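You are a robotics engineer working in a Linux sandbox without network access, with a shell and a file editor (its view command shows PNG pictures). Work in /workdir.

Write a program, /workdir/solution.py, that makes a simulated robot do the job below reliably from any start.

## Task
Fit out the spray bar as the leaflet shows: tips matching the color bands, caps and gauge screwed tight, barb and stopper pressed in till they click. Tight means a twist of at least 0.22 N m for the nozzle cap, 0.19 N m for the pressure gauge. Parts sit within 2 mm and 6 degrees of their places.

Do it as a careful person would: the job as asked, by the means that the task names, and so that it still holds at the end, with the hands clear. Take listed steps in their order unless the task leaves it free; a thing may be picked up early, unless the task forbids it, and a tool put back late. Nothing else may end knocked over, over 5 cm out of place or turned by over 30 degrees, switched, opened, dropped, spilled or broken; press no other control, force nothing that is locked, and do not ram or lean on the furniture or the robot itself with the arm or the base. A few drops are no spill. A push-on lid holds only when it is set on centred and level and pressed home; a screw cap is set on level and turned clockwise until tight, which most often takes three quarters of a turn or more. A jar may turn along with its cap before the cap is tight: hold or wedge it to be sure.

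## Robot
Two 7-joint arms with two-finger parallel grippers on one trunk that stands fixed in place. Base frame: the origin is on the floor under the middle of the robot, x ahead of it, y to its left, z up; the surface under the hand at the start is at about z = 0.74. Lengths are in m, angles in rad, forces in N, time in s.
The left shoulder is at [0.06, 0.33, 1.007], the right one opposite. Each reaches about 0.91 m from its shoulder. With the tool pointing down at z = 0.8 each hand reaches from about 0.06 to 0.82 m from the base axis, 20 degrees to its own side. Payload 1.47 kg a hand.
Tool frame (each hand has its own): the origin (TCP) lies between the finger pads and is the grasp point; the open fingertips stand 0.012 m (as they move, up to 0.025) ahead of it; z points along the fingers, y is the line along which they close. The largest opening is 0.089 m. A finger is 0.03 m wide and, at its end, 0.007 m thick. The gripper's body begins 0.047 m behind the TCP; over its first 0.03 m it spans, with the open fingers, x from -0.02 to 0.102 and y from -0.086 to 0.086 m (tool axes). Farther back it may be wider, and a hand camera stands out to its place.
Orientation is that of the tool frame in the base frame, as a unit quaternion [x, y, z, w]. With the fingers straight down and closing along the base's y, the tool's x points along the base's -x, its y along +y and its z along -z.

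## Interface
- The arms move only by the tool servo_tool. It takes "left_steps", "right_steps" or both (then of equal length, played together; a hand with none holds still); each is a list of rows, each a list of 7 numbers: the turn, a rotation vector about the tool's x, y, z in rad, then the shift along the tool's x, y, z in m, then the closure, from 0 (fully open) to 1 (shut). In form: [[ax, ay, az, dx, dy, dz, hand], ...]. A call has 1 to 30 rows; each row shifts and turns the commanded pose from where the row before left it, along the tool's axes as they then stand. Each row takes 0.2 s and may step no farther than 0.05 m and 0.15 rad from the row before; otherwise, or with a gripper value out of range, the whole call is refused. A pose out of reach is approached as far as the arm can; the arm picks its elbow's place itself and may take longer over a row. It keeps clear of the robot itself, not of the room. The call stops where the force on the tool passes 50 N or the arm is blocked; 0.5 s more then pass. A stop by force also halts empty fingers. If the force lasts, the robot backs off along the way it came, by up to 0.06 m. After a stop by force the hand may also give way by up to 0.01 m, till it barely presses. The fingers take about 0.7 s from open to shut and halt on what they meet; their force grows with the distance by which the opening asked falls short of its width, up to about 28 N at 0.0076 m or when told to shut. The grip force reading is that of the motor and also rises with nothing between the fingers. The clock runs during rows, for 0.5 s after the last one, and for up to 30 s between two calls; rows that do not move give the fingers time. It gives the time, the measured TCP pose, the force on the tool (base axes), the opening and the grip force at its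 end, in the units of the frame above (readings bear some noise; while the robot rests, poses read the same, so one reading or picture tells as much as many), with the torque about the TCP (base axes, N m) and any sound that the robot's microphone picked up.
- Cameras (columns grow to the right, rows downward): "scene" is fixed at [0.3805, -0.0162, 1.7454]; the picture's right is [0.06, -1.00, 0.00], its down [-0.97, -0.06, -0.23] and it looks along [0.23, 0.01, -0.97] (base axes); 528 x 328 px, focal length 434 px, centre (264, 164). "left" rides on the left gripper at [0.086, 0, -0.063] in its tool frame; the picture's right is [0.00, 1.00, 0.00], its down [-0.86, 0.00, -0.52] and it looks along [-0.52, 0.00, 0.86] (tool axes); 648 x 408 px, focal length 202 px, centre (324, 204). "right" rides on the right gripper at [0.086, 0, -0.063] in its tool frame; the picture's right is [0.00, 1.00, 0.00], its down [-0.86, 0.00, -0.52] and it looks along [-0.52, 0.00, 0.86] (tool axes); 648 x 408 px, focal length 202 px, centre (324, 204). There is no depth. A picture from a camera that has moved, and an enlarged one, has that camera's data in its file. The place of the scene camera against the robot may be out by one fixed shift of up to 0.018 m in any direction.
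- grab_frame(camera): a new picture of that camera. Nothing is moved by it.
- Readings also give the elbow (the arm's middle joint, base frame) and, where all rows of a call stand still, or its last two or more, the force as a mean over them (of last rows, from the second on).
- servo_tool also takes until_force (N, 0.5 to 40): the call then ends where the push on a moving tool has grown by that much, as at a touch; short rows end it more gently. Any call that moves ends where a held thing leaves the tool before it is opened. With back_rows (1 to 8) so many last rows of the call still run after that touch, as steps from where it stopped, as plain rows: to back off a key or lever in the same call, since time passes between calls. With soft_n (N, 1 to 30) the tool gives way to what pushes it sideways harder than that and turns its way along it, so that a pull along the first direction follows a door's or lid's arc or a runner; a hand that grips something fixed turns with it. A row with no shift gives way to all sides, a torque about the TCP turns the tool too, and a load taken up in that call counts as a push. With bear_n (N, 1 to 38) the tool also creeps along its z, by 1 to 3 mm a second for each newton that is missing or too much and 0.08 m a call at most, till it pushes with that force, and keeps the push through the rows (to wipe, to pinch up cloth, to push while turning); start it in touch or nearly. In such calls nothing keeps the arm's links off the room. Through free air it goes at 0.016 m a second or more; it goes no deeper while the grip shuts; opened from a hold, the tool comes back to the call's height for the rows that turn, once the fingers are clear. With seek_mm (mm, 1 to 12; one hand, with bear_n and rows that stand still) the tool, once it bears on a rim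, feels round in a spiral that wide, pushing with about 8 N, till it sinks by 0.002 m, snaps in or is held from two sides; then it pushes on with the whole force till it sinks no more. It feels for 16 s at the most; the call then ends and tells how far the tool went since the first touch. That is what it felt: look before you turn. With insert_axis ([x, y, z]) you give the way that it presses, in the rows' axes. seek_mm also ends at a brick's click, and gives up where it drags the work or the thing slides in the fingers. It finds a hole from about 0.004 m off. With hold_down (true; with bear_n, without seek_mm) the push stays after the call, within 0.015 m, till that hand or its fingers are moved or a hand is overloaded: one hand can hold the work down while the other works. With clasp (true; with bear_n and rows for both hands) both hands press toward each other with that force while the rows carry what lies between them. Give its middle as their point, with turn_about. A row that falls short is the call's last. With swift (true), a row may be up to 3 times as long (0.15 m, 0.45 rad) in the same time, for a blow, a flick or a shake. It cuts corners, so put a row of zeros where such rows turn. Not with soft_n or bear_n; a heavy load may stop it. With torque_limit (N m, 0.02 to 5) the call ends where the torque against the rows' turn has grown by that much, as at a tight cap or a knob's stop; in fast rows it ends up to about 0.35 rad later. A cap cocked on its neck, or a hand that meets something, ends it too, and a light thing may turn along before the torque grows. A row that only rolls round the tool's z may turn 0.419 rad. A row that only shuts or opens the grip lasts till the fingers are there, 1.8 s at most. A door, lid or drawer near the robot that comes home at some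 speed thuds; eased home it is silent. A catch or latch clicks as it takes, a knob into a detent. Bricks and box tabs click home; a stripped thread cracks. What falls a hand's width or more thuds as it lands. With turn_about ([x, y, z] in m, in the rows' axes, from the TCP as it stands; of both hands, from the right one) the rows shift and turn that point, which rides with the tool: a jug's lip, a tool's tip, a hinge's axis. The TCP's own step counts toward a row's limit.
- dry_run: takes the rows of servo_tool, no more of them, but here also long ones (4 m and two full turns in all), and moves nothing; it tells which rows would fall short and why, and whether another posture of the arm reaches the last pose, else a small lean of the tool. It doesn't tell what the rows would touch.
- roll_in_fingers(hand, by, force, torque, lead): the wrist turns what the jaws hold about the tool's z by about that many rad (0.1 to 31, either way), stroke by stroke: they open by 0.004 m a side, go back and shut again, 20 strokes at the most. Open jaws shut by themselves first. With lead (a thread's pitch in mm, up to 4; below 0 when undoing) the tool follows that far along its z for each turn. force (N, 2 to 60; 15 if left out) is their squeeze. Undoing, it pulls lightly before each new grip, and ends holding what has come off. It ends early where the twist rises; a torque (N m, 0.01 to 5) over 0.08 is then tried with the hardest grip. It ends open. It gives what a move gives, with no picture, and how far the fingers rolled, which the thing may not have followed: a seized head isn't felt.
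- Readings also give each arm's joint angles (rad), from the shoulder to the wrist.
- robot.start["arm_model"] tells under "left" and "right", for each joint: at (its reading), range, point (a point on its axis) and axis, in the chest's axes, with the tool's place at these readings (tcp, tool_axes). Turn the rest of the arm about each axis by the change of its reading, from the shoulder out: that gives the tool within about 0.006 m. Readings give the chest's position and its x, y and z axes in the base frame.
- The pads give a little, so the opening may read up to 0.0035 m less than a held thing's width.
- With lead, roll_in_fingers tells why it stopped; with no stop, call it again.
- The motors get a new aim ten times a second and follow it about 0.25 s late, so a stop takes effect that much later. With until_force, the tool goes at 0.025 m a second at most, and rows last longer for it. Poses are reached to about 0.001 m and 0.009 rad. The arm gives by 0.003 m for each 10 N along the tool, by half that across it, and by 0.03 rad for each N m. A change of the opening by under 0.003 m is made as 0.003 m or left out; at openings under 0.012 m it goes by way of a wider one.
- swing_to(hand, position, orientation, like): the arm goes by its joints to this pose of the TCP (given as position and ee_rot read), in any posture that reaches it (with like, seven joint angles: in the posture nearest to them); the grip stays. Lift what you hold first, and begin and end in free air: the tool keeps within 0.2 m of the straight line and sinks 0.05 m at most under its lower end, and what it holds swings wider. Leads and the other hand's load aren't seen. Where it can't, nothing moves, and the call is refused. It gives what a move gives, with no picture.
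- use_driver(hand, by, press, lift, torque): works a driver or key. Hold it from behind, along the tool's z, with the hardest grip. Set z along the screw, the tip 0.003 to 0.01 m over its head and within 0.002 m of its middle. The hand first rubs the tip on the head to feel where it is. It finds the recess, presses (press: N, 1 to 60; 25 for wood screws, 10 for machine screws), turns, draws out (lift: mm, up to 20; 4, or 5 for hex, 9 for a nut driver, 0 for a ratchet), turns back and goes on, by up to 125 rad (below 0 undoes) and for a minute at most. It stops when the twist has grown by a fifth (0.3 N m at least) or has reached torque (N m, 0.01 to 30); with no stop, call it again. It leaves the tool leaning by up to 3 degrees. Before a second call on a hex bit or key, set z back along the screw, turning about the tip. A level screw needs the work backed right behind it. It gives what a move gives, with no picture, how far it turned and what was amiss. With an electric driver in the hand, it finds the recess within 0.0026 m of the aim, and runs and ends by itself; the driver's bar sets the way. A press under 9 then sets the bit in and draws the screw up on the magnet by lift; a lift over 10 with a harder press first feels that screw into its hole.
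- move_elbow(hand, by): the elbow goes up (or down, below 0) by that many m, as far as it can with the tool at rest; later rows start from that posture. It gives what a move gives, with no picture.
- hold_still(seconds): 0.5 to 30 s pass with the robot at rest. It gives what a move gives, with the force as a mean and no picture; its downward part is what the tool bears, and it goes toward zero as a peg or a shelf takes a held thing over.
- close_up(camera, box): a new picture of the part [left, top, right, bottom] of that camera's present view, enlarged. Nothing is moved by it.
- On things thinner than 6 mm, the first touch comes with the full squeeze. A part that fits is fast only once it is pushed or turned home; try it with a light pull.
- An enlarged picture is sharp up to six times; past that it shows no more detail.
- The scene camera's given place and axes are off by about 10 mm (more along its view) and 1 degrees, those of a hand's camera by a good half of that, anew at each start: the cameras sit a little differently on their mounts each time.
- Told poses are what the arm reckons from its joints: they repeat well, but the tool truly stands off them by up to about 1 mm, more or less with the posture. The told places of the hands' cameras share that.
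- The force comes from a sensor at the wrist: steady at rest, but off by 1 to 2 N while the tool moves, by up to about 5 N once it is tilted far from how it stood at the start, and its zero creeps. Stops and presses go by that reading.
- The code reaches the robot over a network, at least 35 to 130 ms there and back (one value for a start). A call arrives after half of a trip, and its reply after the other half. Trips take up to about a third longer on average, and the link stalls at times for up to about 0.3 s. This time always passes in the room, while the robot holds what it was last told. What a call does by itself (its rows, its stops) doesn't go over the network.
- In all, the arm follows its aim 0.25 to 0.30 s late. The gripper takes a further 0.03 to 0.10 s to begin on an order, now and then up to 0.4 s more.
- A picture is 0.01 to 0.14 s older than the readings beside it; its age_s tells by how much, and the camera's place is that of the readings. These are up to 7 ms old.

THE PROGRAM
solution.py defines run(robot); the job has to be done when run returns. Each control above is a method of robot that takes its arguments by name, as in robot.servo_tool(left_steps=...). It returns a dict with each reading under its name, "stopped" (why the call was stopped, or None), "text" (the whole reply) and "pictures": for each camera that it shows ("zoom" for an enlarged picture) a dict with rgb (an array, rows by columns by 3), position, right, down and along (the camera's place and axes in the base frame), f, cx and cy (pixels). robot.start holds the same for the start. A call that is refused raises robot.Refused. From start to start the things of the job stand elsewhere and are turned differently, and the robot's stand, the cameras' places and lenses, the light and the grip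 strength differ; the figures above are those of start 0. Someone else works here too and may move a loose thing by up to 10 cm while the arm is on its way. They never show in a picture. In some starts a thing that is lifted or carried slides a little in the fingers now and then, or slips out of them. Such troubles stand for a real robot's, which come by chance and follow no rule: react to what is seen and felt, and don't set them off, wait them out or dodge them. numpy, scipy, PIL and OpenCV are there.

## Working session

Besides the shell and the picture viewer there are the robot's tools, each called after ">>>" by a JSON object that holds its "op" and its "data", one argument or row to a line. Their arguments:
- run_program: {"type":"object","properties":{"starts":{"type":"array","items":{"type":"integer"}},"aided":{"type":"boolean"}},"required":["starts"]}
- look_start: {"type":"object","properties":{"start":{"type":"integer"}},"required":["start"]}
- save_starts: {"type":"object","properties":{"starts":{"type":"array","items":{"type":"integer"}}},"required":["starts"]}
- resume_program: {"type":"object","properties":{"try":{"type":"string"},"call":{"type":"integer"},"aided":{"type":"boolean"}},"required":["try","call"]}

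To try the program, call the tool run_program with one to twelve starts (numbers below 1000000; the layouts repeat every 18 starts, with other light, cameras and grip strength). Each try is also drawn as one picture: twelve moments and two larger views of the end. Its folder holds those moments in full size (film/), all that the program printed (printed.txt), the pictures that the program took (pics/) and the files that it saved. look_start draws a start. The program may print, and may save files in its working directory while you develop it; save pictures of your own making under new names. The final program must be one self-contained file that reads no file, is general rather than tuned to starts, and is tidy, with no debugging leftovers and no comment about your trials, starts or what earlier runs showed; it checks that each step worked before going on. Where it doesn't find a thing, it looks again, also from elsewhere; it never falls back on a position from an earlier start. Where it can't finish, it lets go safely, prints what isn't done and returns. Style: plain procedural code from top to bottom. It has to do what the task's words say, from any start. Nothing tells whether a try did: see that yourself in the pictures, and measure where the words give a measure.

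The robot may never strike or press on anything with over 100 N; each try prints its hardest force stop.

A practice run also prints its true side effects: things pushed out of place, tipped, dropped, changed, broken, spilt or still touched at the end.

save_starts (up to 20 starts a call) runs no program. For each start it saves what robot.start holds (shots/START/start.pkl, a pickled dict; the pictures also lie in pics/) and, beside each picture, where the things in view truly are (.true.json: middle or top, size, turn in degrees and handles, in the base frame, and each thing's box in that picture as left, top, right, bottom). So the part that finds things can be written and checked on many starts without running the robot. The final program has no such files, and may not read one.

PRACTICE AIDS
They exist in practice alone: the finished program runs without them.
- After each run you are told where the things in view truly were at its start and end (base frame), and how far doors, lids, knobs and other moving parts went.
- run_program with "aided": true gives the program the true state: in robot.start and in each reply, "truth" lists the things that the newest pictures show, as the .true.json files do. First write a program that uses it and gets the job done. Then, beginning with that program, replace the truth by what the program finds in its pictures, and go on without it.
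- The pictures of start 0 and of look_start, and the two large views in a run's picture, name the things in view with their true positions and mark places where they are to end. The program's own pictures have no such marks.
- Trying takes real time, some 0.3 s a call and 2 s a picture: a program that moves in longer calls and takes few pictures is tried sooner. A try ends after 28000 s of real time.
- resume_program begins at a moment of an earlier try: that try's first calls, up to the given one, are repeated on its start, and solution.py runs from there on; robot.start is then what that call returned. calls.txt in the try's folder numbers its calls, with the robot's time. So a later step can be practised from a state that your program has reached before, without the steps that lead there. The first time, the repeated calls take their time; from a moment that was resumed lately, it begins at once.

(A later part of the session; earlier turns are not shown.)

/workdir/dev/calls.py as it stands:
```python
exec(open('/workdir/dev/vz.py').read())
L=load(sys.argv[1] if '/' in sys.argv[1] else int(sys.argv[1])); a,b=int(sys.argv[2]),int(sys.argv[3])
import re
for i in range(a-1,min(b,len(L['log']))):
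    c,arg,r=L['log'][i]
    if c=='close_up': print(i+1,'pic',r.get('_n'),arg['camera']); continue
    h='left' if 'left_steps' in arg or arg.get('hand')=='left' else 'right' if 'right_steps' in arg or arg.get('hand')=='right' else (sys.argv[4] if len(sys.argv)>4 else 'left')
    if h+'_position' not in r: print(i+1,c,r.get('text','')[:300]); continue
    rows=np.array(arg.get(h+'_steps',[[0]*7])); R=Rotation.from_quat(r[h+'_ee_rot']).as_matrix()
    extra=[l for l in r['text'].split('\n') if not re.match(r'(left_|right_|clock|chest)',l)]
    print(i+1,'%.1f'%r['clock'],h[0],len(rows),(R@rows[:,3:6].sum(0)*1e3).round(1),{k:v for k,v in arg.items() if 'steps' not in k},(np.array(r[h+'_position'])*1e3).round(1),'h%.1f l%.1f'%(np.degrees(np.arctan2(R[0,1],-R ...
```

>>> {"op": "run_program", "data": {
  "starts": [2,3]
}}

```text
start 2: the program ran to its end; ended at 2922 s after 1894 calls; force stops 2, the hardest at 83 N; side effects: bar barb is still touched; bar stopper is still touched; picture: runs/018_start2/film.png
truly, at the start (base frame, m): tip strainer middle [0.428, -0.003, 0.753], turned -140.0 degrees; tip gasket middle [0.64, 0.22, 0.757], turned -90.0 degrees; green spray tip middle [0.595, -0.093, 0.75], turned 56.0 degrees; tip strainer middle [0.603, 0.133, 0.753], turned -91.0 degrees; tip gasket middle [0.64, 0.17, 0.757], turned -90.0 degrees; yellow spray tip middle [0.609, 0.343, 0.75], turned 11.0 degrees; tip strainer middle [0.498, 0.175, 0.753], turned -131.0 degrees; tip gasket middle [0.64, 0.12, 0.757], turned -90.0 degrees; blue spray tip middle [0.607, -0.015, 0.75], turned -178.0 degrees; tip strainer middle [0.769, 0.184, 0.753], turned 23.0 degrees; tip gasket middle [0.64, 0.07, 0.757], turned -90.0 degrees; red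 spray tip middle [0.646, -0.075, 0.75], turned 79.0 degrees; nozzle cap middle [0.519, -0.2, 0.749], turned -18.0 degrees; nozzle cap middle [0.689, -0.276, 0.749], turned -79.0 degrees; nozzle cap middle [0.617, -0.227, 0.749], turned -43.0 degrees; nozzle cap middle [0.48, -0.388, 0.749], turned 149.0 degrees
truly, at the end (base frame, m): tip strainer middle [0.75, -0.235, 0.799], turned -173.0 degrees; tip gasket middle [0.75, -0.01, 0.815], turned -113.0 degrees; green spray tip middle [0.75, -0.01, 0.827], turned 31.0 degrees; tip strainer middle [0.75, -0.16, 0.8], turned -122.0 degrees; tip gasket middle [0.75, -0.085, 0.815], turned -111.0 degrees; yellow spray tip middle [0.75, -0.085, 0.827], turned -31.0 degrees; tip strainer middle [0.75, -0.085, 0.799], turned -158.0 degrees; tip gasket middle [0.75, -0.16, 0.815], turned -121.0 degrees; blue spray tip middle [0.75, -0.16, 0.827], turned 150.0 degrees; tip strainer middle [0.75, -0.01, 0.8], turned -60.0 degrees; tip gasket middle [0.751, -0.235, 0.815], turned -112.0 degrees; red spray tip middle [0.75, -0.235, 0.827], turned 62.0 degrees; nozzle cap middle [0.75, -0.01, 0.816], turned -21.0 degrees; nozzle cap middle [0.75, -0.16, 0.816], turned -80.0 degrees; nozzle cap middle [0.75, -0.085, 0.816], turned -27.0 degrees; nozzle cap middle [0.75, -0.235, 0.816], turned -155.0 degrees
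 484 303 TROUBLE the right arm stopped on its way: stopped in row 12 (right hand): the held thing left the tool; the commanded pose is now the measure
 598 351 TROUBLE the left hand met something on its way down
 809 484 TROUBLE the blue tip does not go into its port
 920 554 TROUBLE the blue tip does not go into its port
1038 628 TROUBLE the blue tip does not go into its port
1152 698 TROUBLE the blue tip does not go into its port
1272 772 TROUBLE the blue tip does not go into its port
1428 868 TROUBLE the red tip does not go into its port
1598 982 TROUBLE the cap does not go into its port
2637 1752 TROUBLE the barb is not where it was seen
2781 1824 TROUBLE the right arm stopped on its way: stopped in row 25 (right hand): the force on the tool passed its limit at 83 N (the readings are f
2798 1832 TROUBLE the right arm stopped on its way: stopped in row 25 (right hand): the force on the tool passed its limit at 62 N (the readings are f

start 3: the program ran to its end; ended at 338 s after 194 calls; force stops 0; side effects: none; picture: runs/018_start3/film.png
truly, at the start (base frame, m): tip strainer middle [0.44, 0.059, 0.753], turned 179.0 degrees; tip gasket middle [0.59, 0.12, 0.757], turned -90.0 degrees; green spray tip middle [0.635, -0.416, 0.75], turned -43.0 degrees; tip strainer middle [0.58, -0.141, 0.753], turned 83.0 degrees; tip gasket middle [0.595, 0.087, 0.748], turned -89.0 degrees; yellow spray tip middle [0.37, -0.054, 0.75], turned 148.0 degrees; tip strainer middle [0.649, -0.216, 0.753], turned 147.0 degrees; tip gasket middle [0.59, 0.02, 0.757], turned -90.0 degrees; blue spray tip middle [0.662, -0.124, 0.75], turned 64.0 degrees; tip strainer middle [0.437, -0.361, 0.753], turned -60.0 degrees; tip gasket middle [0.591,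 -0.043, 0.753], turned -102.0 degrees; red spray tip middle [0.449, -0.178, 0.75], turned 133.0 degrees; nozzle cap middle [0.732, 0.137, 0.749], turned 24.0 degrees; nozzle cap middle [0.657, -0.363, 0.749], turned -63.0 degrees; nozzle cap middle [0.678, -0.519, 0.749], turned -93.0 degrees; nozzle cap middle [0.519, -0.175, 0.749], turned -166.0 degrees
truly, at the end (base frame, m): tip strainer middle [0.419, 0.028, 0.753], turned 174.0 degrees; tip gasket middle [0.59, 0.12, 0.757], turned -90.0 degrees; green spray tip middle [0.635, -0.416, 0.75], turned -43.0 degrees; tip strainer middle [0.58, -0.141, 0.753], turned 83.0 degrees; tip gasket middle [0.595, 0.087, 0.748], turned -89.0 degrees; yellow spray tip middle [0.37, -0.054, 0.75], turned 148.0 degrees; tip strainer middle [0.649, -0.216, 0.753], turned 147.0 degrees; tip gasket middle [0.59, 0.02, 0.757], turned -90.0 degrees; blue spray tip middle [0.662, -0.124, 0.75], turned 64.0 degrees; tip strainer middle [0.437, -0.361, 0.753], turned -60.0 degrees; tip gasket middle [0.591, -0.043, 0.753], turned -102.0 degrees; red spray tip middle [0.449, -0.178, 0.75], turned 133.0 degrees; nozzle cap middle [0.732, 0.137, 0.749], turned 24.0 degrees; nozzle cap middle [0.657, -0.363, 0.749], turned -63.0 degrees; nozzle cap middle [0.678, -0.519, 0.749], turned -93.0 degrees; nozzle cap middle [0.519, -0.175, 0.749], turned -166.0 degrees
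 109 60 TROUBLE the left arm does not reach its pose
 152 86 TROUBLE the left arm does not reach its pose
 194 110 TROUBLE the left arm does not reach its pose
 235 135 TROUBLE the left arm does not reach its pose
 276 159 TROUBLE the left arm does not reach its pose
 316 183 TROUBLE the left arm does not reach its pose
Stopped: the strainer could not be fitted
```

```bash
cd /workdir; cut -c1-175 runs/018_start2/notes.txt | awk '$2<484' | grep -v " close \| down False"
```

```text
  62 35 PLAN strainer [768.3, 184.8]  left 0.67 [50.0, 30.0, -30.0, 30.0] 21.5 0.0
  70 38 hover strainer [0.2, -0.2, 0.0] 0.96
  78 43 shut 18.9 28.4 [-0.2, -0.1, 0.3]
  86 47 held strainer [-0.1, -0.1] 0.82 slid [-1.3, 0.1, -2.2] 0.58 0.75 18.9
  86 48 port nozzle [2.0, -0.9] 0.76
  95 51 feed [0.0, 0.0] False 19.4 2.35 [0.3, 0.2] [-0.4, -0.1, 0.4]
  99 55 port nozzle [0.4, 0.5] 0.74
  99 55 sits strainer [-0.2, -0.4, 0.8] 0.99
 106 59 PLAN strainer [497.9, 175.1]  left 0.53 [0.0, 35.0, -30.0, 35.0] 21.5 -2.0
 113 62 hover strainer [0.5, -0.5, 0.0] 0.93
 119 67 shut 18.9 28.2 [0.0, 0.0, 0.0]
 127 71 held strainer [-0.2, 0.0] 0.79 slid [-0.7, 0.0, -0.9] 0.52 0.8 18.9
 127 72 port nozzle [0.2, -0.5] 0.88
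 136 76 feed [0.0, 0.0] True 11.79 9.76 [0.3, -0.5] [0.1, 0.3, 0.1]
 141 79 feed [1.8, 0.0] True 10.7 10.86 [1.7, -0.2] [-0.1, 0.1, 0.0]
 145 82 feed [0.9, 1.6] True 12.2 9.36 [0.4, -0.1] [-1.1, -0.7, -0.2]
 150 85 feed [-0.9, 1.6] False 20.5 1.06 [-0.5, 0.8] [0.2, -0.3, 0.5]
 154 89 port nozzle [0.1, 0.0] 0.85
 154 89 sits strainer [-0.5, -0.4, 2.4] 0.98
 168 94 PLAN strainer [601.6, 134.2]  right 0.14 [40.0, 30.0, 10.0, 30.0] 21.5 0.0
 174 97 hover strainer [-0.1, 0.6, 0.0] 0.88
 181 102 shut 18.9 27.9 [-1.2, -1.3, 1.0]
 189 106 held strainer [-0.2, 0.0] 0.76 slid [-1.2, 0.0, -2.0] 0.33 0.75 18.9
 189 107 port nozzle [-1.3, 1.5] 0.96
 197 111 feed [0.0, 0.0] True 12.4 8.85 [0.4, 0.0] [-0.9, -1.7, -0.1]
 200 114 feed [1.8, 0.0] True 11.4 9.85 [1.3, -0.6] [-0.7, -1.7, -0.1]
 204 117 feed [0.9, 1.6] True 11.6 9.65 [0.9, 1.0] [-0.4, -1.8, -0.2]
 208 120 feed [-0.9, 1.6] True 12.3 8.95 [0.0, 0.8] [-0.5, -2.6, -0.2]
 212 123 feed [-1.8, 0.0] True 12.3 8.95 [-0.7, 0.2] [1.5, -1.5, 1.1]
 216 126 feed [-0.9, -1.6] False 19.8 1.45 [-0.8, -0.2] [0.8, 0.9, 0.8]
 221 130 port nozzle [-0.1, 0.4] 0.89
 221 130 sits strainer [-0.5, -0.2, 1.7] 0.93
 227 134 PLAN strainer [427.0, -2.9]  right 0.13 [40.0, 30.0, 10.0, 30.0] 21.5 0.0
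 234 137 hover strainer [0.5, 0.1, 0.0] 0.9
 240 142 shut 18.9 28.1 [-1.4, -1.6, 0.8]
 249 146 held strainer [0.0, 0.0] 0.77 slid [-0.6, 0.0, -1.4] 0.18 0.75 18.9
 249 147 port nozzle [0.4, -0.3] 0.93
 259 153 feed [0.0, 0.0] True 12.3 9.55 [0.2, -0.7] [-0.5, -1.9, -0.2]
 262 156 feed [1.8, 0.0] True 9.9 11.95 [2.5, 0.5] [-1.1, -2.1, 0.0]
 266 159 feed [0.9, 1.6] True 11.4 10.45 [0.7, 0.2] [-1.0, -2.6, 0.1]
 270 162 feed [-0.9, 1.6] True 12.5 9.35 [-1.0, 0.3] [0.0, -3.6, -1.0]
 274 165 feed [-1.8, 0.0] False 20.2 1.65 [-1.2, -0.6] [2.3, -1.5, 0.5]
 279 169 port nozzle [-0.2, -0.7] 0.83
 279 169 sits strainer [0.0, -0.2, 2.5] 0.99
 285 173 PLAN gasket [639.6, 220.2]  right 1.38 [40.0, 35.0, 20.0, 35.0] -0.5 -2.0
 292 176 hover gasket [0.1, 0.2, 0.0] 0.83
 299 181 shut 18.9 13.1 [-1.2, -2.1, 1.1]
 307 185 held gasket [-0.3, -0.1] 0.85 slid [0.5, 0.0, 2.5] -0.43 1.0 18.9
 307 186 port nozzle [-0.1, -0.1] 0.81
 314 192 feed [0.0, 0.0] False -4.84 1.06 [0.1, 0.1] [-0.9, -2.3, 2.9]
 318 196 port nozzle [0.4, -1.6] 0.6
 318 196 sits gasket [-0.6, 0.9, 11.0] 0.87
 324 199 tamp -0.45 [0.7, 0.0] [-1.3, -2.7, 7.4] 
 328 202 port nozzle [-0.3, 1.0] 0.93
 328 202 sits gasket [-0.1, -0.1, 6.2] 0.9
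 328 202 PLAN gasket [639.4, 170.1]  right 1.3 [40.0, 35.0, 20.0, 35.0] -0.5 -2.0
 335 205 hover gasket [0.5, 0.1, 0.0] 0.83
 341 209 shut 18.9 13.6 [-1.4, -1.8, 0.9]
 350 213 held gasket [-0.4, -0.1] 0.83 slid [0.5, -0.1, 2.8] -0.4 0.96 18.9
 350 214 port nozzle [-0.2, 1.1] 0.78
 354 218 feed [0.0, 0.0] True -4.57 0.96 [-0.3, 0.6] [-0.7, -2.4, 0.5]
 359 222 port nozzle [0.5, -1.0] 0.66
 359 222 sits gasket [-0.9, 0.6, 8.7] 0.88
 365 225 tamp 0.64 [0.8, -1.1] [-2.3, -4.1, 8.4] 
 369 228 port nozzle [-0.9, 0.9] 0.71
 369 228 sits gasket [-0.1, -0.1, 6.4] 0.92
 373 232 PLAN gasket [639.2, 120.4]  right 1.35 [40.0, 35.0, 10.0, 35.0] -0.5 -2.0
 381 235 hover gasket [0.7, -0.1, 0.0] 0.83
 388 241 shut 18.9 15.9 [-1.2, -2.1, 0.9]
 397 245 held gasket [-0.1, 0.0] 0.81 slid [0.9, -0.1, 3.0] -0.61 1.0 18.9
 397 246 port nozzle [1.0, -0.2] 0.84
 402 250 feed [0.0, 0.0] False -3.71 0.75 [0.8, 0.5] [0.4, -1.9, 2.8]
 406 254 port nozzle [0.9, 0.2] 0.56
 406 254 sits gasket [-0.6, 0.0, 9.5] 0.84
 412 257 tamp 4.44 [0.3, 0.0] [-0.1, -2.1, 0.3] 
 415 260 port nozzle [-0.2, -0.3] 0.58
 415 260 sits gasket [-0.6, 0.2, 10.6] 0.9
 415 260 PLAN gasket [639.2, 70.3]  right 1.36 [30.0, 35.0, 10.0, 35.0] -0.5 -2.0
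 423 263 hover gasket [0.8, 0.0, 0.0] 0.85
 429 267 shut 18.9 13.9 [-1.0, -2.0, 0.5]
 438 271 held gasket [-0.1, -0.1] 0.77 slid [0.7, 0.0, 2.7] -1.09 0.95 18.9
 438 272 port nozzle [-0.7, -0.1] 0.8
 444 277 feed [0.0, 0.0] True -3.44 0.84 [-0.8, 0.0] [-0.5, -2.0, 0.4]
 448 281 port nozzle [-0.9, -0.6] 0.6
 448 281 sits gasket [0.1, 0.4, 10.6] 0.88
 455 284 tamp 3.42 [1.2, 0.0] [-0.3, -2.0, 1.3] 
 458 287 port nozzle [1.1, 0.1] 0.72
 458 287 sits gasket [-0.5, 0.3, 10.0] 0.9
 463 291 PLAN green tip [593.9, -92.8]  right 1.35 [20.0, 30.0, 20.0, 30.0] 5.55 0.0
 470 294 hover green tip [1.2, -0.9, 0.0] 0.9
 479 301 shut 12.9 28.4 [-0.8, -1.8, -0.1]
 484 303 TROUBLE the right arm stopped on its way: stopped in row 12 (right hand): the held thing left the tool; the commanded pose is now the measured one
 522 323 PLAN green tip [720.5, -34.3] relay right 4.9 [10.0, 10.0, 78.8, 10.0] 0.0 0.0
 536 326 hover green tip [0.5, -0.1, 0.0] 0.93
 543 331 shut 24.1 27.5 [-0.3, -0.6, -0.2]
 558 335 set [0.0, 0.5, -0.1] [-0.8, -0.4, 0.8]
 572 342 PLAN green tip [470.8, 20.3] relay left 21.05 [20.3, -1.0, -35.0, -1.0] -19.5 -14.0
 584 345 hover green tip [0.0, -0.3, 0.0] 0.95
 589 347 down True [0.9, 0.3, 0.8] [-0.4, 0.1, 0.1]
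 590 348 shut 18.5 28.1 [-0.3, 0.0, 0.3]
 598 351 TROUBLE the left hand met something on its way down
 628 370 PLAN green tip [436.1, 118.1]  right 1.31 [50.0, 30.0, 20.0, 30.0] 5.55 0.0
 634 373 hover green tip [0.5, -0.1, 0.0] 0.9
 641 377 shut 12.9 28.0 [-1.4, -1.6, 0.7]
 650 381 held green tip [-0.6, 0.0] 0.84 slid [-0.3, 0.0, -0.2] -1.44 0.84 12.9
 650 382 port nozzle [-0.9, 0.2] 0.94
 656 385 feed [0.0, 0.0] True 1.4 4.2 [0.1, 0.5] [-1.0, -2.2, 1.0]
 661 389 port nozzle [1.3, 0.3] 0.6
 661 389 sits green tip [-0.9, 0.0, 5.9] 0.99
 670 394 PLAN yellow tip [609.3, 343.2]  left 1.39 [0.0, 35.0, -30.0, 35.0] 5.55 -2.0
 677 397 hover yellow tip [-0.3, 0.4, 0.0] 0.94
 685 403 shut 12.9 27.4 [0.3, 0.0, -0.2]
 695 407 held yellow tip [0.2, 0.0] 0.81 slid [-1.3, 0.1, -1.9] 3.22 0.93 12.9
 695 408 port nozzle [-1.1, -0.2] 0.78
 700 411 feed [0.0, 0.0] False 3.37 3.93 [-0.1, 0.2] [-0.3, 1.7, 4.8]
 706 415 port nozzle [0.3, -0.7] 0.61
 706 415 sits yellow tip [0.2, 0.1, 5.1] 0.93
 718 420 PLAN blue tip [606.1, -14.1]  right 1.3 [30.0, 30.0, 10.0, 30.0] 5.55 0.0
 725 423 hover blue tip [0.2, -0.1, 0.0] 0.88
 733 428 shut 12.9 27.7 [-0.9, -1.9, 0.3]
 740 432 held blue tip [-0.2, 0.0] 0.85 slid [-0.7, 0.0, -0.4] 1.06 0.84 12.9
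 740 433 port nozzle [-0.2, 1.0] 0.6
 748 439 feed [0.0, 0.0] True -2.79 9.19 [0.4, -0.4] [-1.0, -2.2, 0.8]
 752 442 feed [1.8, 0.0] True -2.9 9.29 [1.8, -0.4] [-1.4, -2.3, 0.7]
 756 445 feed [0.9, 1.6] True -2.9 9.29 [0.6, 1.8] [-1.4, -2.4, 0.4]
 760 448 feed [-0.9, 1.6] True -2.6 8.99 [-0.4, 1.9] [-1.2, -2.1, 0.4]
 764 451 feed [-1.8, 0.0] True -2.6 8.99 [-1.5, 0.2] [-0.9, -2.2, 0.5]
 768 454 feed [-0.9, -1.6] True -2.49 8.89 [-0.3, -1.3] [-0.8, -2.1, 0.3]
 772 457 feed [0.9, -1.6] True -2.49 8.89 [1.2, -1.0] [-1.1, -2.2, 0.6]
 776 460 feed [3.4, 0.0] True -2.4 8.79 [3.2, -0.1] [-1.1, -2.3, 0.4]
 780 463 feed [2.6, 2.2] True -2.4 8.79 [3.0, 2.6] [-0.6, -1.9, 0.4]
 784 466 feed [0.6, 3.3] True -2.5 8.89 [0.6, 3.5] [-1.0, -2.2, 0.3]
 788 469 feed [-1.7, 2.9] True -2.1 8.49 [-1.3, 2.8] [-1.0, -2.1, 0.4]
 792 472 feed [-3.2, 1.2] True -2.1 8.49 [-2.8, 0.9] [-1.0, -2.2, 0.5]
 796 475 feed [-3.2, -1.2] True -2.0 8.39 [-2.8, -1.4] [-0.6, -2.0, 0.0]
 800 478 feed [-1.7, -2.9] True -1.99 8.39 [-1.0, -2.5] [-0.7, -2.0, 0.3]
 805 481 feed [0.6, -3.3] True -1.6 7.99 [0.6, -3.6] [-1.0, -2.2, 0.2]
```

```bash
cd /workdir && cut -c1-175 runs/018_start2/notes.txt | awk '$2>860' | grep -v " close \| down False\|hover cap\|shut 3" | awk '{ if ($3=="feed" && last=="feed") {n++; if (n>2) next} else n=0; last=$3; print }' | awk '!($3=="turn" && $NF=="False" && NR%3)'; head -8 runs/018_start3/notes.txt
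```

```text
1418 862 feed [-1.7, -2.9] True -0.8 7.11 [-1.0, -3.1] [-0.5, -1.8, 0.2]
1423 865 feed [0.6, -3.3] True -0.7 7.01 [1.1, -3.1] [-0.8, -2.0, 0.2]
1428 868 feed [2.6, -2.2] True -0.9 7.21 [2.8, -1.8] [-0.7, -1.8, 0.2]
1428 868 TROUBLE the red tip does not go into its port
1442 872 set [1.9, 1.3, 1.0] [-1.3, -2.0, 1.2]
1449 878 PLAN red tip [470.1, 21.6]  right 1.29 [40.0, 30.0, 10.0, 30.0] 5.55 0.0
1456 881 hover red tip [2.3, -0.7, 0.0] 0.87
1463 886 shut 12.9 27.8 [-1.3, -1.7, 1.0]
1472 890 held red tip [-0.8, 0.1] 0.6 slid [-0.4, 0.0, 0.1] -1.37 0.78 12.9
1472 891 port nozzle [0.0, -0.1] 0.91
1481 897 feed [0.0, 0.0] True 1.1 3.99 [0.4, -0.1] [-0.6, -2.4, -0.3]
1485 900 feed [1.8, 0.0] False -0.09 5.19 [3.4, 0.2] [-1.9, -2.6, 6.5]
1489 903 feed [0.9, 1.6] True 0.0 5.09 [2.0, 0.2] [-0.9, -2.2, 0.3]
1503 913 port nozzle [0.4, 0.3] 0.58
1503 913 sits red tip [-1.0, -0.3, 6.6] 0.82
1509 917 PLAN cap [518.3, -198.5]  right 1.16 [20.0, 30.0, 20.0, 30.0] 1.5 0.0
1533 931 held cap [-0.4, -0.1] 0.77 slid [-0.6, 0.0, 0.1] 1.51 0.77 33.6
1533 932 port nozzle [0.2, 1.1] 0.6
1540 937 feed [0.0, 0.0] True -1.8 3.43 [-0.1, -0.4] [-1.2, -2.3, 0.1]
1544 940 feed [1.8, 0.0] True -2.8 4.43 [1.0, 0.2] [-1.2, -2.4, 0.2]
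1547 943 feed [0.9, 1.6] True -3.6 5.23 [1.7, 1.0] [-1.2, -2.4, 0.4]
1598 982 TROUBLE the cap does not go into its port
1612 986 set [-1.2, 0.3, -0.6] [-1.2, -1.9, 1.0]
1620 992 PLAN cap [469.5, 19.7]  right 1.13 [40.0, 30.0, 20.0, 30.0] 1.5 0.0
1642 1004 held cap [0.0, 0.0] 0.78 slid [-0.6, 0.0, 0.0] 3.66 0.82 33.6
1642 1005 port nozzle [-0.9, -1.6] 0.63
1651 1011 feed [0.0, 0.0] True 1.8 0.22 [-0.1, 0.7] [-1.2, -1.7, -0.3]
1654 1014 feed [1.8, 0.0] True 0.8 1.22 [0.9, 0.8] [-1.3, -2.0, -0.1]
1658 1017 feed [0.9, 1.6] True 1.1 0.92 [0.5, 1.7] [-1.2, -2.1, -0.3]
1665 1021 turn 49.9 -0.49 [-3.5, -3.3, 1.8] 0.01 33.3 False
1703 1036 turn 357.17 -2.89 [0.8, -2.0, -1.1] 0.0 33.3 True
1704 1037 tight 358.67 0.44 10.4 heard: thudheard: thud
1713 1043 PLAN cap [616.4, -226.0]  right 1.09 [10.0, 30.0, 20.0, 30.0] 1.5 0.0
1734 1055 held cap [-0.3, 0.0] 0.78 slid [-0.9, -0.1, -0.5] 1.77 0.79 33.6
1734 1056 port nozzle [-0.6, 1.8] 0.68
1741 1061 feed [0.0, 0.0] True -0.7 2.04 [0.7, -0.7] [-1.0, -1.7, -0.4]
1745 1064 feed [1.8, 0.0] True -2.3 3.64 [1.0, -0.6] [-0.9, -2.2, -0.6]
1748 1067 feed [0.9, 1.6] True -2.01 3.34 [1.5, 0.4] [-0.9, -2.1, 0.1]
1782 1088 turn 180.39 -2.38 [6.6, 0.3, -1.2] -0.02 32.9 False
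1806 1098 turn 354.7 -2.08 [0.1, 0.2, 0.5] -0.08 32.9 True
1813 1105 tight 365.2 0.41 11.2 heard: thudheard: thud
1816 1107 PLAN cap [688.0, -274.9]  right 1.16 [10.0, 30.0, 10.0, 30.0] 1.5 0.0
1839 1120 held cap [-0.3, -0.1] 0.74 slid [-0.8, -0.1, 0.2] 3.65 0.77 33.9
1839 1121 port nozzle [-0.2, 1.2] 0.58
1844 1124 feed [0.0, 0.0] True -3.0 4.54 [0.7, -0.1] [-0.4, -2.0, -0.1]
1847 1127 feed [1.8, 0.0] True -3.2 4.74 [1.5, 0.0] [-1.0, -1.7, -0.6]
1850 1130 feed [0.9, 1.6] True -3.9 5.44 [1.0, 0.7] [-0.8, -2.5, 0.2]
1891 1150 turn 300.32 -3.3 [5.7, -3.6, -0.5] -0.09 33.9 False
1903 1155 turn 357.09 -3.0 [-0.1, -0.9, -0.2] -0.07 33.9 True
1914 1167 tight 375.09 0.36 11.0 heard: thudheard: thud
1924 1173 PLAN cap [479.5, -388.0]  right 1.47 [-50.0, 30.0, 10.0, 30.0] 1.5 0.0
1948 1185 held cap [-0.6, -0.1] 0.72 slid [-1.0, -0.1, -0.4] 1.39 0.73 33.3
1948 1186 port nozzle [0.6, -0.6] 0.64
1953 1190 feed [0.0, 0.0] True -4.1 5.21 [0.5, -0.2] [-0.7, -1.7, -0.4]
1956 1193 feed [1.8, 0.0] True -4.8 5.91 [1.6, 0.2] [-0.6, -1.7, -0.6]
1959 1196 feed [0.9, 1.6] True -5.1 6.21 [1.3, 0.9] [-0.6, -1.8, -0.4]
1973 1206 turn 60.39 -0.7 [4.2, -1.2, -0.8] -0.07 32.9 False
2008 1221 turn 352.97 -2.4 [1.3, -0.2, 0.2] -0.1 32.9 True
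2014 1226 tight 360.47 0.41 10.5 heard: thudheard: thud
2022 1232 PLAN gauge [514.8, -75.9]  right 0.43 [30.0, 40.0, 30.0, 40.0] 16.5 0.0
2029 1235 hover gauge [-0.7, -0.7, 0.0] 0.59
2038 1240 shut 49.3 27.8 [-1.1, -2.2, 0.8]
2046 1244 held gauge [1.8, 0.0] 0.82 slid [-2.0, -0.1, 0.3] 6.01 0.88 49.3
2046 1245 port gauge port [0.4, -1.5] 0.95
2053 1250 feed [0.0, 0.0] True -0.52 17.52 [-0.7, -0.2] [-2.2, -2.5, 0.5]
2057 1253 feed [1.8, 0.0] True -1.34 18.32 [1.8, -0.4] [-1.2, -2.3, 0.9]
2060 1256 feed [0.9, 1.6] True -1.44 18.42 [1.1, 1.4] [-1.3, -2.4, 1.2]
2113 1292 turn 94.28 -0.7 [-0.6, -3.4, 1.8] -0.05 49.7 True
2168 1341 turn 206.26 -0.7 [-1.7, -1.5, 2.4] -0.03 50.0 True
2221 1389 turn 311.74 -0.8 [-1.3, -0.3, 2.0] -0.09 49.7 True
2278 1440 turn 420.02 -2.0 [0.4, -1.1, 1.3] -0.05 49.7 True
2337 1493 turn 539.35 -2.1 [-1.6, -1.3, 0.9] -0.01 49.3 True
2390 1540 turn 658.86 -2.7 [0.1, -2.1, 0.5] 0.04 48.6 True
2436 1581 turn 758.67 -2.9 [-0.9, -1.8, 1.0] -0.07 49.3 True
2490 1629 turn 869.51 -2.7 [-3.0, -2.9, 0.9] -0.05 49.7 True
2544 1677 turn 979.18 -4.1 [-0.7, -2.3, 0.9] -0.08 49.7 True
2598 1726 turn 1095.15 -4.0 [-1.2, -1.6, 0.8] -0.04 49.7 True
2616 1743 tight 1120.65 0.33 9.66 heard: thudheard: thud
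2625 1749 PLAN barb [651.8, -128.7] relay right 3.43 [152.4, -32.0, 40.0, 65.0] 28.44 -20.0
2637 1752 hover barb [0.0, 0.0, 0.0] 0.0
2637 1752 TROUBLE the barb is not where it was seen
2654 1760 PLAN barb [652.4, -129.4] relay left 3.23 [332.4, 62.0, 10.0, -35.0] 2.5 14.0
2665 1763 hover barb [0.0, 0.3, 0.0] 0.76
2673 1768 shut 25.9 28.1 [-0.5, 0.5, -0.4]
2686 1772 held barb [-2.6, -0.7] 0.01 slid [-0.2, -0.2, 0.9] 1.66 0.02 25.9
2690 1774 set [-1.2, 0.4, 0.3] [-0.8, 1.0, 0.4]
2699 1780 PLAN barb [491.1, -9.7]  left 0.72 [-40.0, 30.0, -20.0, 30.0] 26.37 0.0
2705 1783 hover barb [-0.3, -0.2, 0.0] 1.0
2712 1787 shut 17.5 27.9 [-0.5, 0.7, -0.3]
2720 1791 held barb [0.3, 0.0] 0.51 slid [2.0, -0.1, 1.6] -4.63 0.68 17.5
2720 1792 port inlet [1.4, 0.1] 0.65
2727 1796 feed [0.0, 0.0] True 0.71 24.42 [-0.2, -0.4] [-0.6, 0.1, -0.3]
2731 1799 feed [1.8, 0.0] True -1.48 26.62 [2.0, 0.7] [-0.8, 0.3, -0.4]
2734 1802 feed [0.9, 1.6] True -0.99 26.12 [0.8, 1.0] [-1.3, 0.2, -0.1]
2748 1809 press 11.84 13.32 [-14.3, 4.7, 21.7] 17.1 heard: snap
2761 1815 tamp -3.98 [0.4, -0.4] [-4.8, 2.4, 14.2] heard: snapheard: pop
2765 1818 port inlet [-1.5, -0.7] 0.68
2765 1818 sits barb [0.1, 0.3, -10.0] 0.76
2774 1823 PLAN stopper [686.2, -467.9] relay right 2.2 [108.7, -30.0, 40.0, 60.0] 0.5 -18.0
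2781 1824 TROUBLE the right arm stopped on its way: stopped in row 25 (right hand): the force on the tool passed its limit at 83 N (the readings are from after the stop); the 
2791 1831 PLAN stopper [686.0, -468.2] relay right 4.19 [108.6, -30.0, 40.0, 60.0] 0.5 -18.0
2798 1832 TROUBLE the right arm stopped on its way: stopped in row 25 (right hand): the force on the tool passed its limit at 62 N (the readings are from after the stop); the 
2808 1838 PLAN stopper [686.1, -468.1] relay right 4.38 [288.5, 60.0, 60.0, -30.0] 1.5 16.0
2819 1841 hover stopper [1.1, -2.1, 0.0] 0.7
2827 1845 shut 24.1 27.3 [1.8, -0.7, -3.7]
2842 1850 held stopper [-4.2, 0.1] 0.58 slid [-0.9, 0.1, 1.1] -0.09 0.74 24.1
2846 1852 set [-1.6, -2.8, 0.2] [1.0, 0.9, -1.3]
2854 1858 PLAN stopper [490.8, -7.8]  right 0.17 [40.0, 30.0, 0.0, 30.0] 7.5 0.0
2861 1861 hover stopper [0.7, 0.8, 0.0] 0.87
2868 1865 shut 24.1 27.8 [-1.5, -1.4, 0.9]
2877 1869 held stopper [0.9, 0.3] 0.3 slid [-1.8, -0.1, -2.7] 3.85 0.4 24.1
2877 1870 port flush port [0.1, 0.5] 0.92
2883 1873 feed [0.0, 0.0] True 3.31 7.01 [-0.1, 0.2] [-0.6, -1.6, -0.7]
2887 1876 feed [1.8, 0.0] True 1.81 8.51 [1.5, 0.7] [-1.1, -1.8, -0.3]
2891 1879 feed [0.9, 1.6] True 2.51 7.81 [0.2, 1.8] [-0.6, -1.7, -0.6]
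2901 1883 press 8.7 1.61 [-19.4, -3.3, 25.0] 24.1 
2913 1889 tamp -4.47 [0.9, 0.5] [-11.8, 0.2, 15.7] 
2916 1892 port flush port [0.3, 0.5] 0.94
2916 1892 sits stopper [1.0, 0.5, 0.3] 0.0
  88 49 close [('strainer', 0.77)]
  88 49 PLAN strainer [440.6, 58.1]  left 0.18 [-40.0, 30.0, -30.0, 30.0] 21.5 0.0
  95 52 hover strainer [-0.3, 0.7, 0.0] 0.88
 100 54 down False [-0.1, -0.3, -0.1] [0.4, 0.2, 0.1]
 102 56 shut 18.8 27.9 [0.3, 0.0, 0.4]
 109 60 TROUBLE the left arm does not reach its pose
 118 65 held strainer [0.6, 0.1] 0.77 slid [-0.3, 0.3, -2.1] -0.16 0.71 18.8
 123 67 set [-1.1, -4.7, 0.0] [-0.2, 0.2, 0.6]
```

View /workdir/runs/018_start2/film.png

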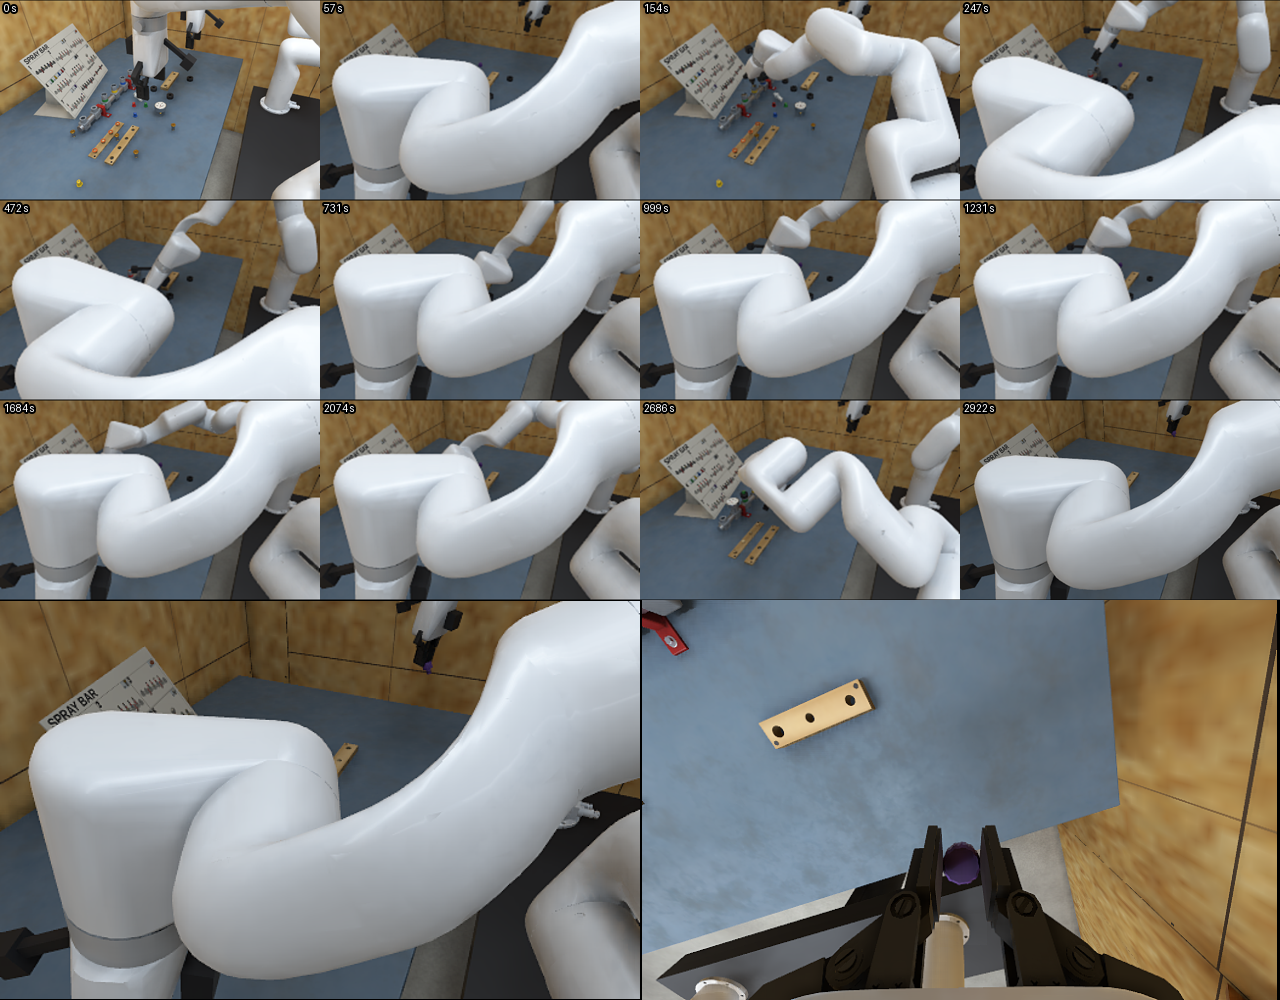

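```bash
cd /workdir && python3 dev/calls.py runs/018_start2 1806 1816 | cut -c1-200; python3 dev/calls.py runs/018_start2 1823 1824 | cut -c1-330;python3 dev/calls.py runs/018_start2 1832 1832 | cut -c1-330; python3 dev/calls.py runs/018_start2 1882 1887 | cut -c1-200;  python3 dev/calls.py runs/018_start3 57 60 | cut -c1-430
```

```text
1806 2738.8 l 1 [ 0.  -0.   2.5] {} [752.9 136.6 858.8] h-20.3 l25.4 F [-0.2, 1.3, -0.9] Tz -0.1 w17.1 27.6 left joints allow a turn about the tool's z of: [3.491, -3.665]
1807 2739.7 l 1 [-1.2 -1.6  0.1] {} [751.4 134.6 859.5] h-20.0 l25.8 F [-0.9, 0.7, -0.6] Tz -0.05 w17.1 27.4 left joints allow a turn about the tool's z of: [3.491, -3.665]
1808 2742.3 l 20 [  0.3  -0.  -21.1] {'until_force': 6.0} [752.5 134.5 850.7] h-20.0 l26.4 F [0.5, 0.9, -0.8] Tz -0.08 w17.1 28.3 left joints allow a turn about the tool's z of: [3.491, -3.665] stoppe
1809 2748.3 l 27 [  0.3  -0.1 -26.9] {'until_force': 38.0} [751.8 134.4 843.2] h-20.0 l26.4 F [-14.3, 4.7, 21.7] Tz -0.06 w17.1 27.8 left joints allow a turn about the tool's z of: [3.491, -3.665] hea
1810 2750.1 l 1 [0. 0. 0.] {} [750.7 135.  842.7] h-20.0 l26.7 F [-0.3, 0.6, -0.1] Tz -0.05 w23.1 0.0 left joints allow a turn about the tool's z of: [3.491, -3.665]
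1811 2752.2 l 5 [-0.1  0.  30. ] {} [751.9 134.8 855.2] h-20.1 l25.9 F [-0.6, 0.6, -0.5] Tz -0.04 w23.1 0.0 left joints allow a turn about the tool's z of: [3.491, -3.665]
1812 2753.8 l 5 [-1.1  1.1 30.8] {} [751.3 135.3 886.4] h-20.0 l30.0 F [-0.5, 1.1, -0.8] Tz -0.09 w17.1 27.6 left joints allow a turn about the tool's z of: [3.491, -3.665] heard: pop
1813 2754.6 l 1 [ 0.4  0.1 -0.6] {} [752.5 135.8 885.4] h-20.0 l30.0 F [-0.3, 0.8, -0.7] Tz -0.07 w17.1 28.1 left joints allow a turn about the tool's z of: [3.491, -3.665]
1814 2755.4 l 1 [-0.2 -0.1  0. ] {} [752.4 135.7 885.3] h-20.5 l30.3 F [-1.0, 0.9, -0.6] Tz -0.06 w17.1 27.8 left joints allow a turn about the tool's z of: [3.491, -3.665]
1815 2761.2 l 26 [  0.2  -0.1 -30.5] {'until_force': 39.0} [752.3 135.1 869.5] h-20.4 l30.8 F [-4.8, 2.4, 14.2] Tz -0.06 w17.1 27.6 left joints allow a turn about the tool's z of: [3.665, -3.84]
1816 2762.6 l 4 [-0.  0. 20.] {} [751.6 135.6 876.4] h-20.4 l30.3 F [-0.7, 1.0, -0.6] Tz -0.07 w17.1 28.1 left joints allow a turn about the tool's z of: [3.491, -3.665]
1823 pic 176 right
1824 2780.6 r 25 [ 315.8 -214.1   41.4] {} [ 620.  -873.8  909.1] h100.5 l-25.1 F [0.5, 4.4, 2.4] Tz -0.14 w29.7 0.0 right joints allow a turn about the tool's z of: [5.76, -0.873] stops so far: 1, the hardest at 83 N stopped in row 25 (right hand): the force on the tool passed its limit at 83 N (the readings are from after the 
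1832 2797.7 r 25 [ 317.3 -215.    43.6] {} [ 620.5 -873.5  908.2] h100.7 l-25.4 F [-0.3, 5.5, -0.6] Tz -0.2 w32.9 0.4 right joints allow a turn about the tool's z of: [5.76, -0.873] stops so far: 2, the hardest at 83 N stopped in row 25 (right hand): the force on the tool passed its limit at 62 N (the readings are from after the
1882 2894.9 r 16 [ -0.3   0.1 -15.2] {'until_force': 6.0} [ 748.1 -298.5  835.4] h0.1 l34.0 F [-0.8, -1.9, -0.6] Tz 0.17 w24.1 27.9 right joints allow a turn about the tool's z of: [3.84, -4.014] stop
1883 2900.7 r 26 [  0.2   0.1 -25.3] {'until_force': 38.0} [ 748.  -299.   831.6] h-0.1 l34.4 F [-19.4, -3.3, 25.0] Tz 0.17 w24.1 27.9 right joints allow a turn about the tool's z of: [3.84, -4.014] s
1884 2902.6 r 1 [0. 0. 0.] {} [ 748.  -298.9  831.6] h0.0 l34.4 F [-0.7, -1.8, -0.6] Tz 0.16 w30.4 0.1 right joints allow a turn about the tool's z of: [3.84, -4.014] stops so far: 2, the hardest at 8
1885 2904.2 r 5 [ 0.1  0.1 30. ] {} [ 749.9 -297.9  841.5] h-0.0 l33.8 F [-0.8, -1.8, -0.9] Tz 0.15 w30.4 0.1 right joints allow a turn about the tool's z of: [3.84, -3.84] stops so far: 2, the hardes
1886 2905.4 r 3 [-0.6 -1.4 16.5] {} [ 749.2 -299.3  857.7] h-0.0 l33.8 F [-0.8, -1.7, -0.8] Tz 0.15 w24.1 28.1 right joints allow a turn about the tool's z of: [3.84, -3.84] stops so far: 2, the harde
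1887 2906.2 r 1 [-0.3  0.  -0.1] {} [ 749.3 -299.3  857.7] h-0.0 l33.8 F [-0.7, -1.8, -1.0] Tz 0.16 w24.1 28.1 right joints allow a turn about the tool's z of: [3.84, -3.84] stops so far: 2, the harde
57 104.1 l 6 [ 0.1  0.1 20. ] {} [440.5  58.7 811.2] h-39.9 l29.8 F [0.3, 0.1, 0.0] Tz -0.01 w18.8 28.5 left joints allow a turn about the tool's z of: [1.92, -5.061]
58 106.9 l 15 [ 224.5 -142.9   97.9] {} [564.3 -22.8 909.2] h-34.6 l29.7 F [0.0, -0.2, -0.3] Tz 0.02 w18.8 28.1 left hand out of reach, approached as far as the arm can: row 11 (row 11: joint 1 at its end (1 is at the shoulder); short by 0.015 m and 0.0 rad) left joints allow a turn about the tool's z of: [0.698, -5.236]
59 108.0 l 6 [ 96.8 -66.9   0.9] {} [564.9 -22.4 910.4] h-34.2 l29.8 F [0.1, 0.1, 0.0] Tz -0.01 w18.8 28.1 left hand out of reach, approached as far as the arm can: row 2 (row 2: joint 1 at its end (1 is at the shoulder); short by 0.014 m and 0.0 rad) left joints allow a turn about the tool's z of: [0.698, -5.236]
60 109.0 l 6 [ 95.8 -67.8  -0.5] {} [566.7 -21.9 910.5] h-34.2 l29.8 F [0.0, 0.2, 0.1] Tz 0.0 w18.8 27.5 left hand out of reach, approached as far as the arm can: row 2 (row 2: joint 1 at its end (1 is at the shoulder); short by 0.014 m and 0.0 rad) left joints allow a turn about the tool's z of: [0.698, -5.236]
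```

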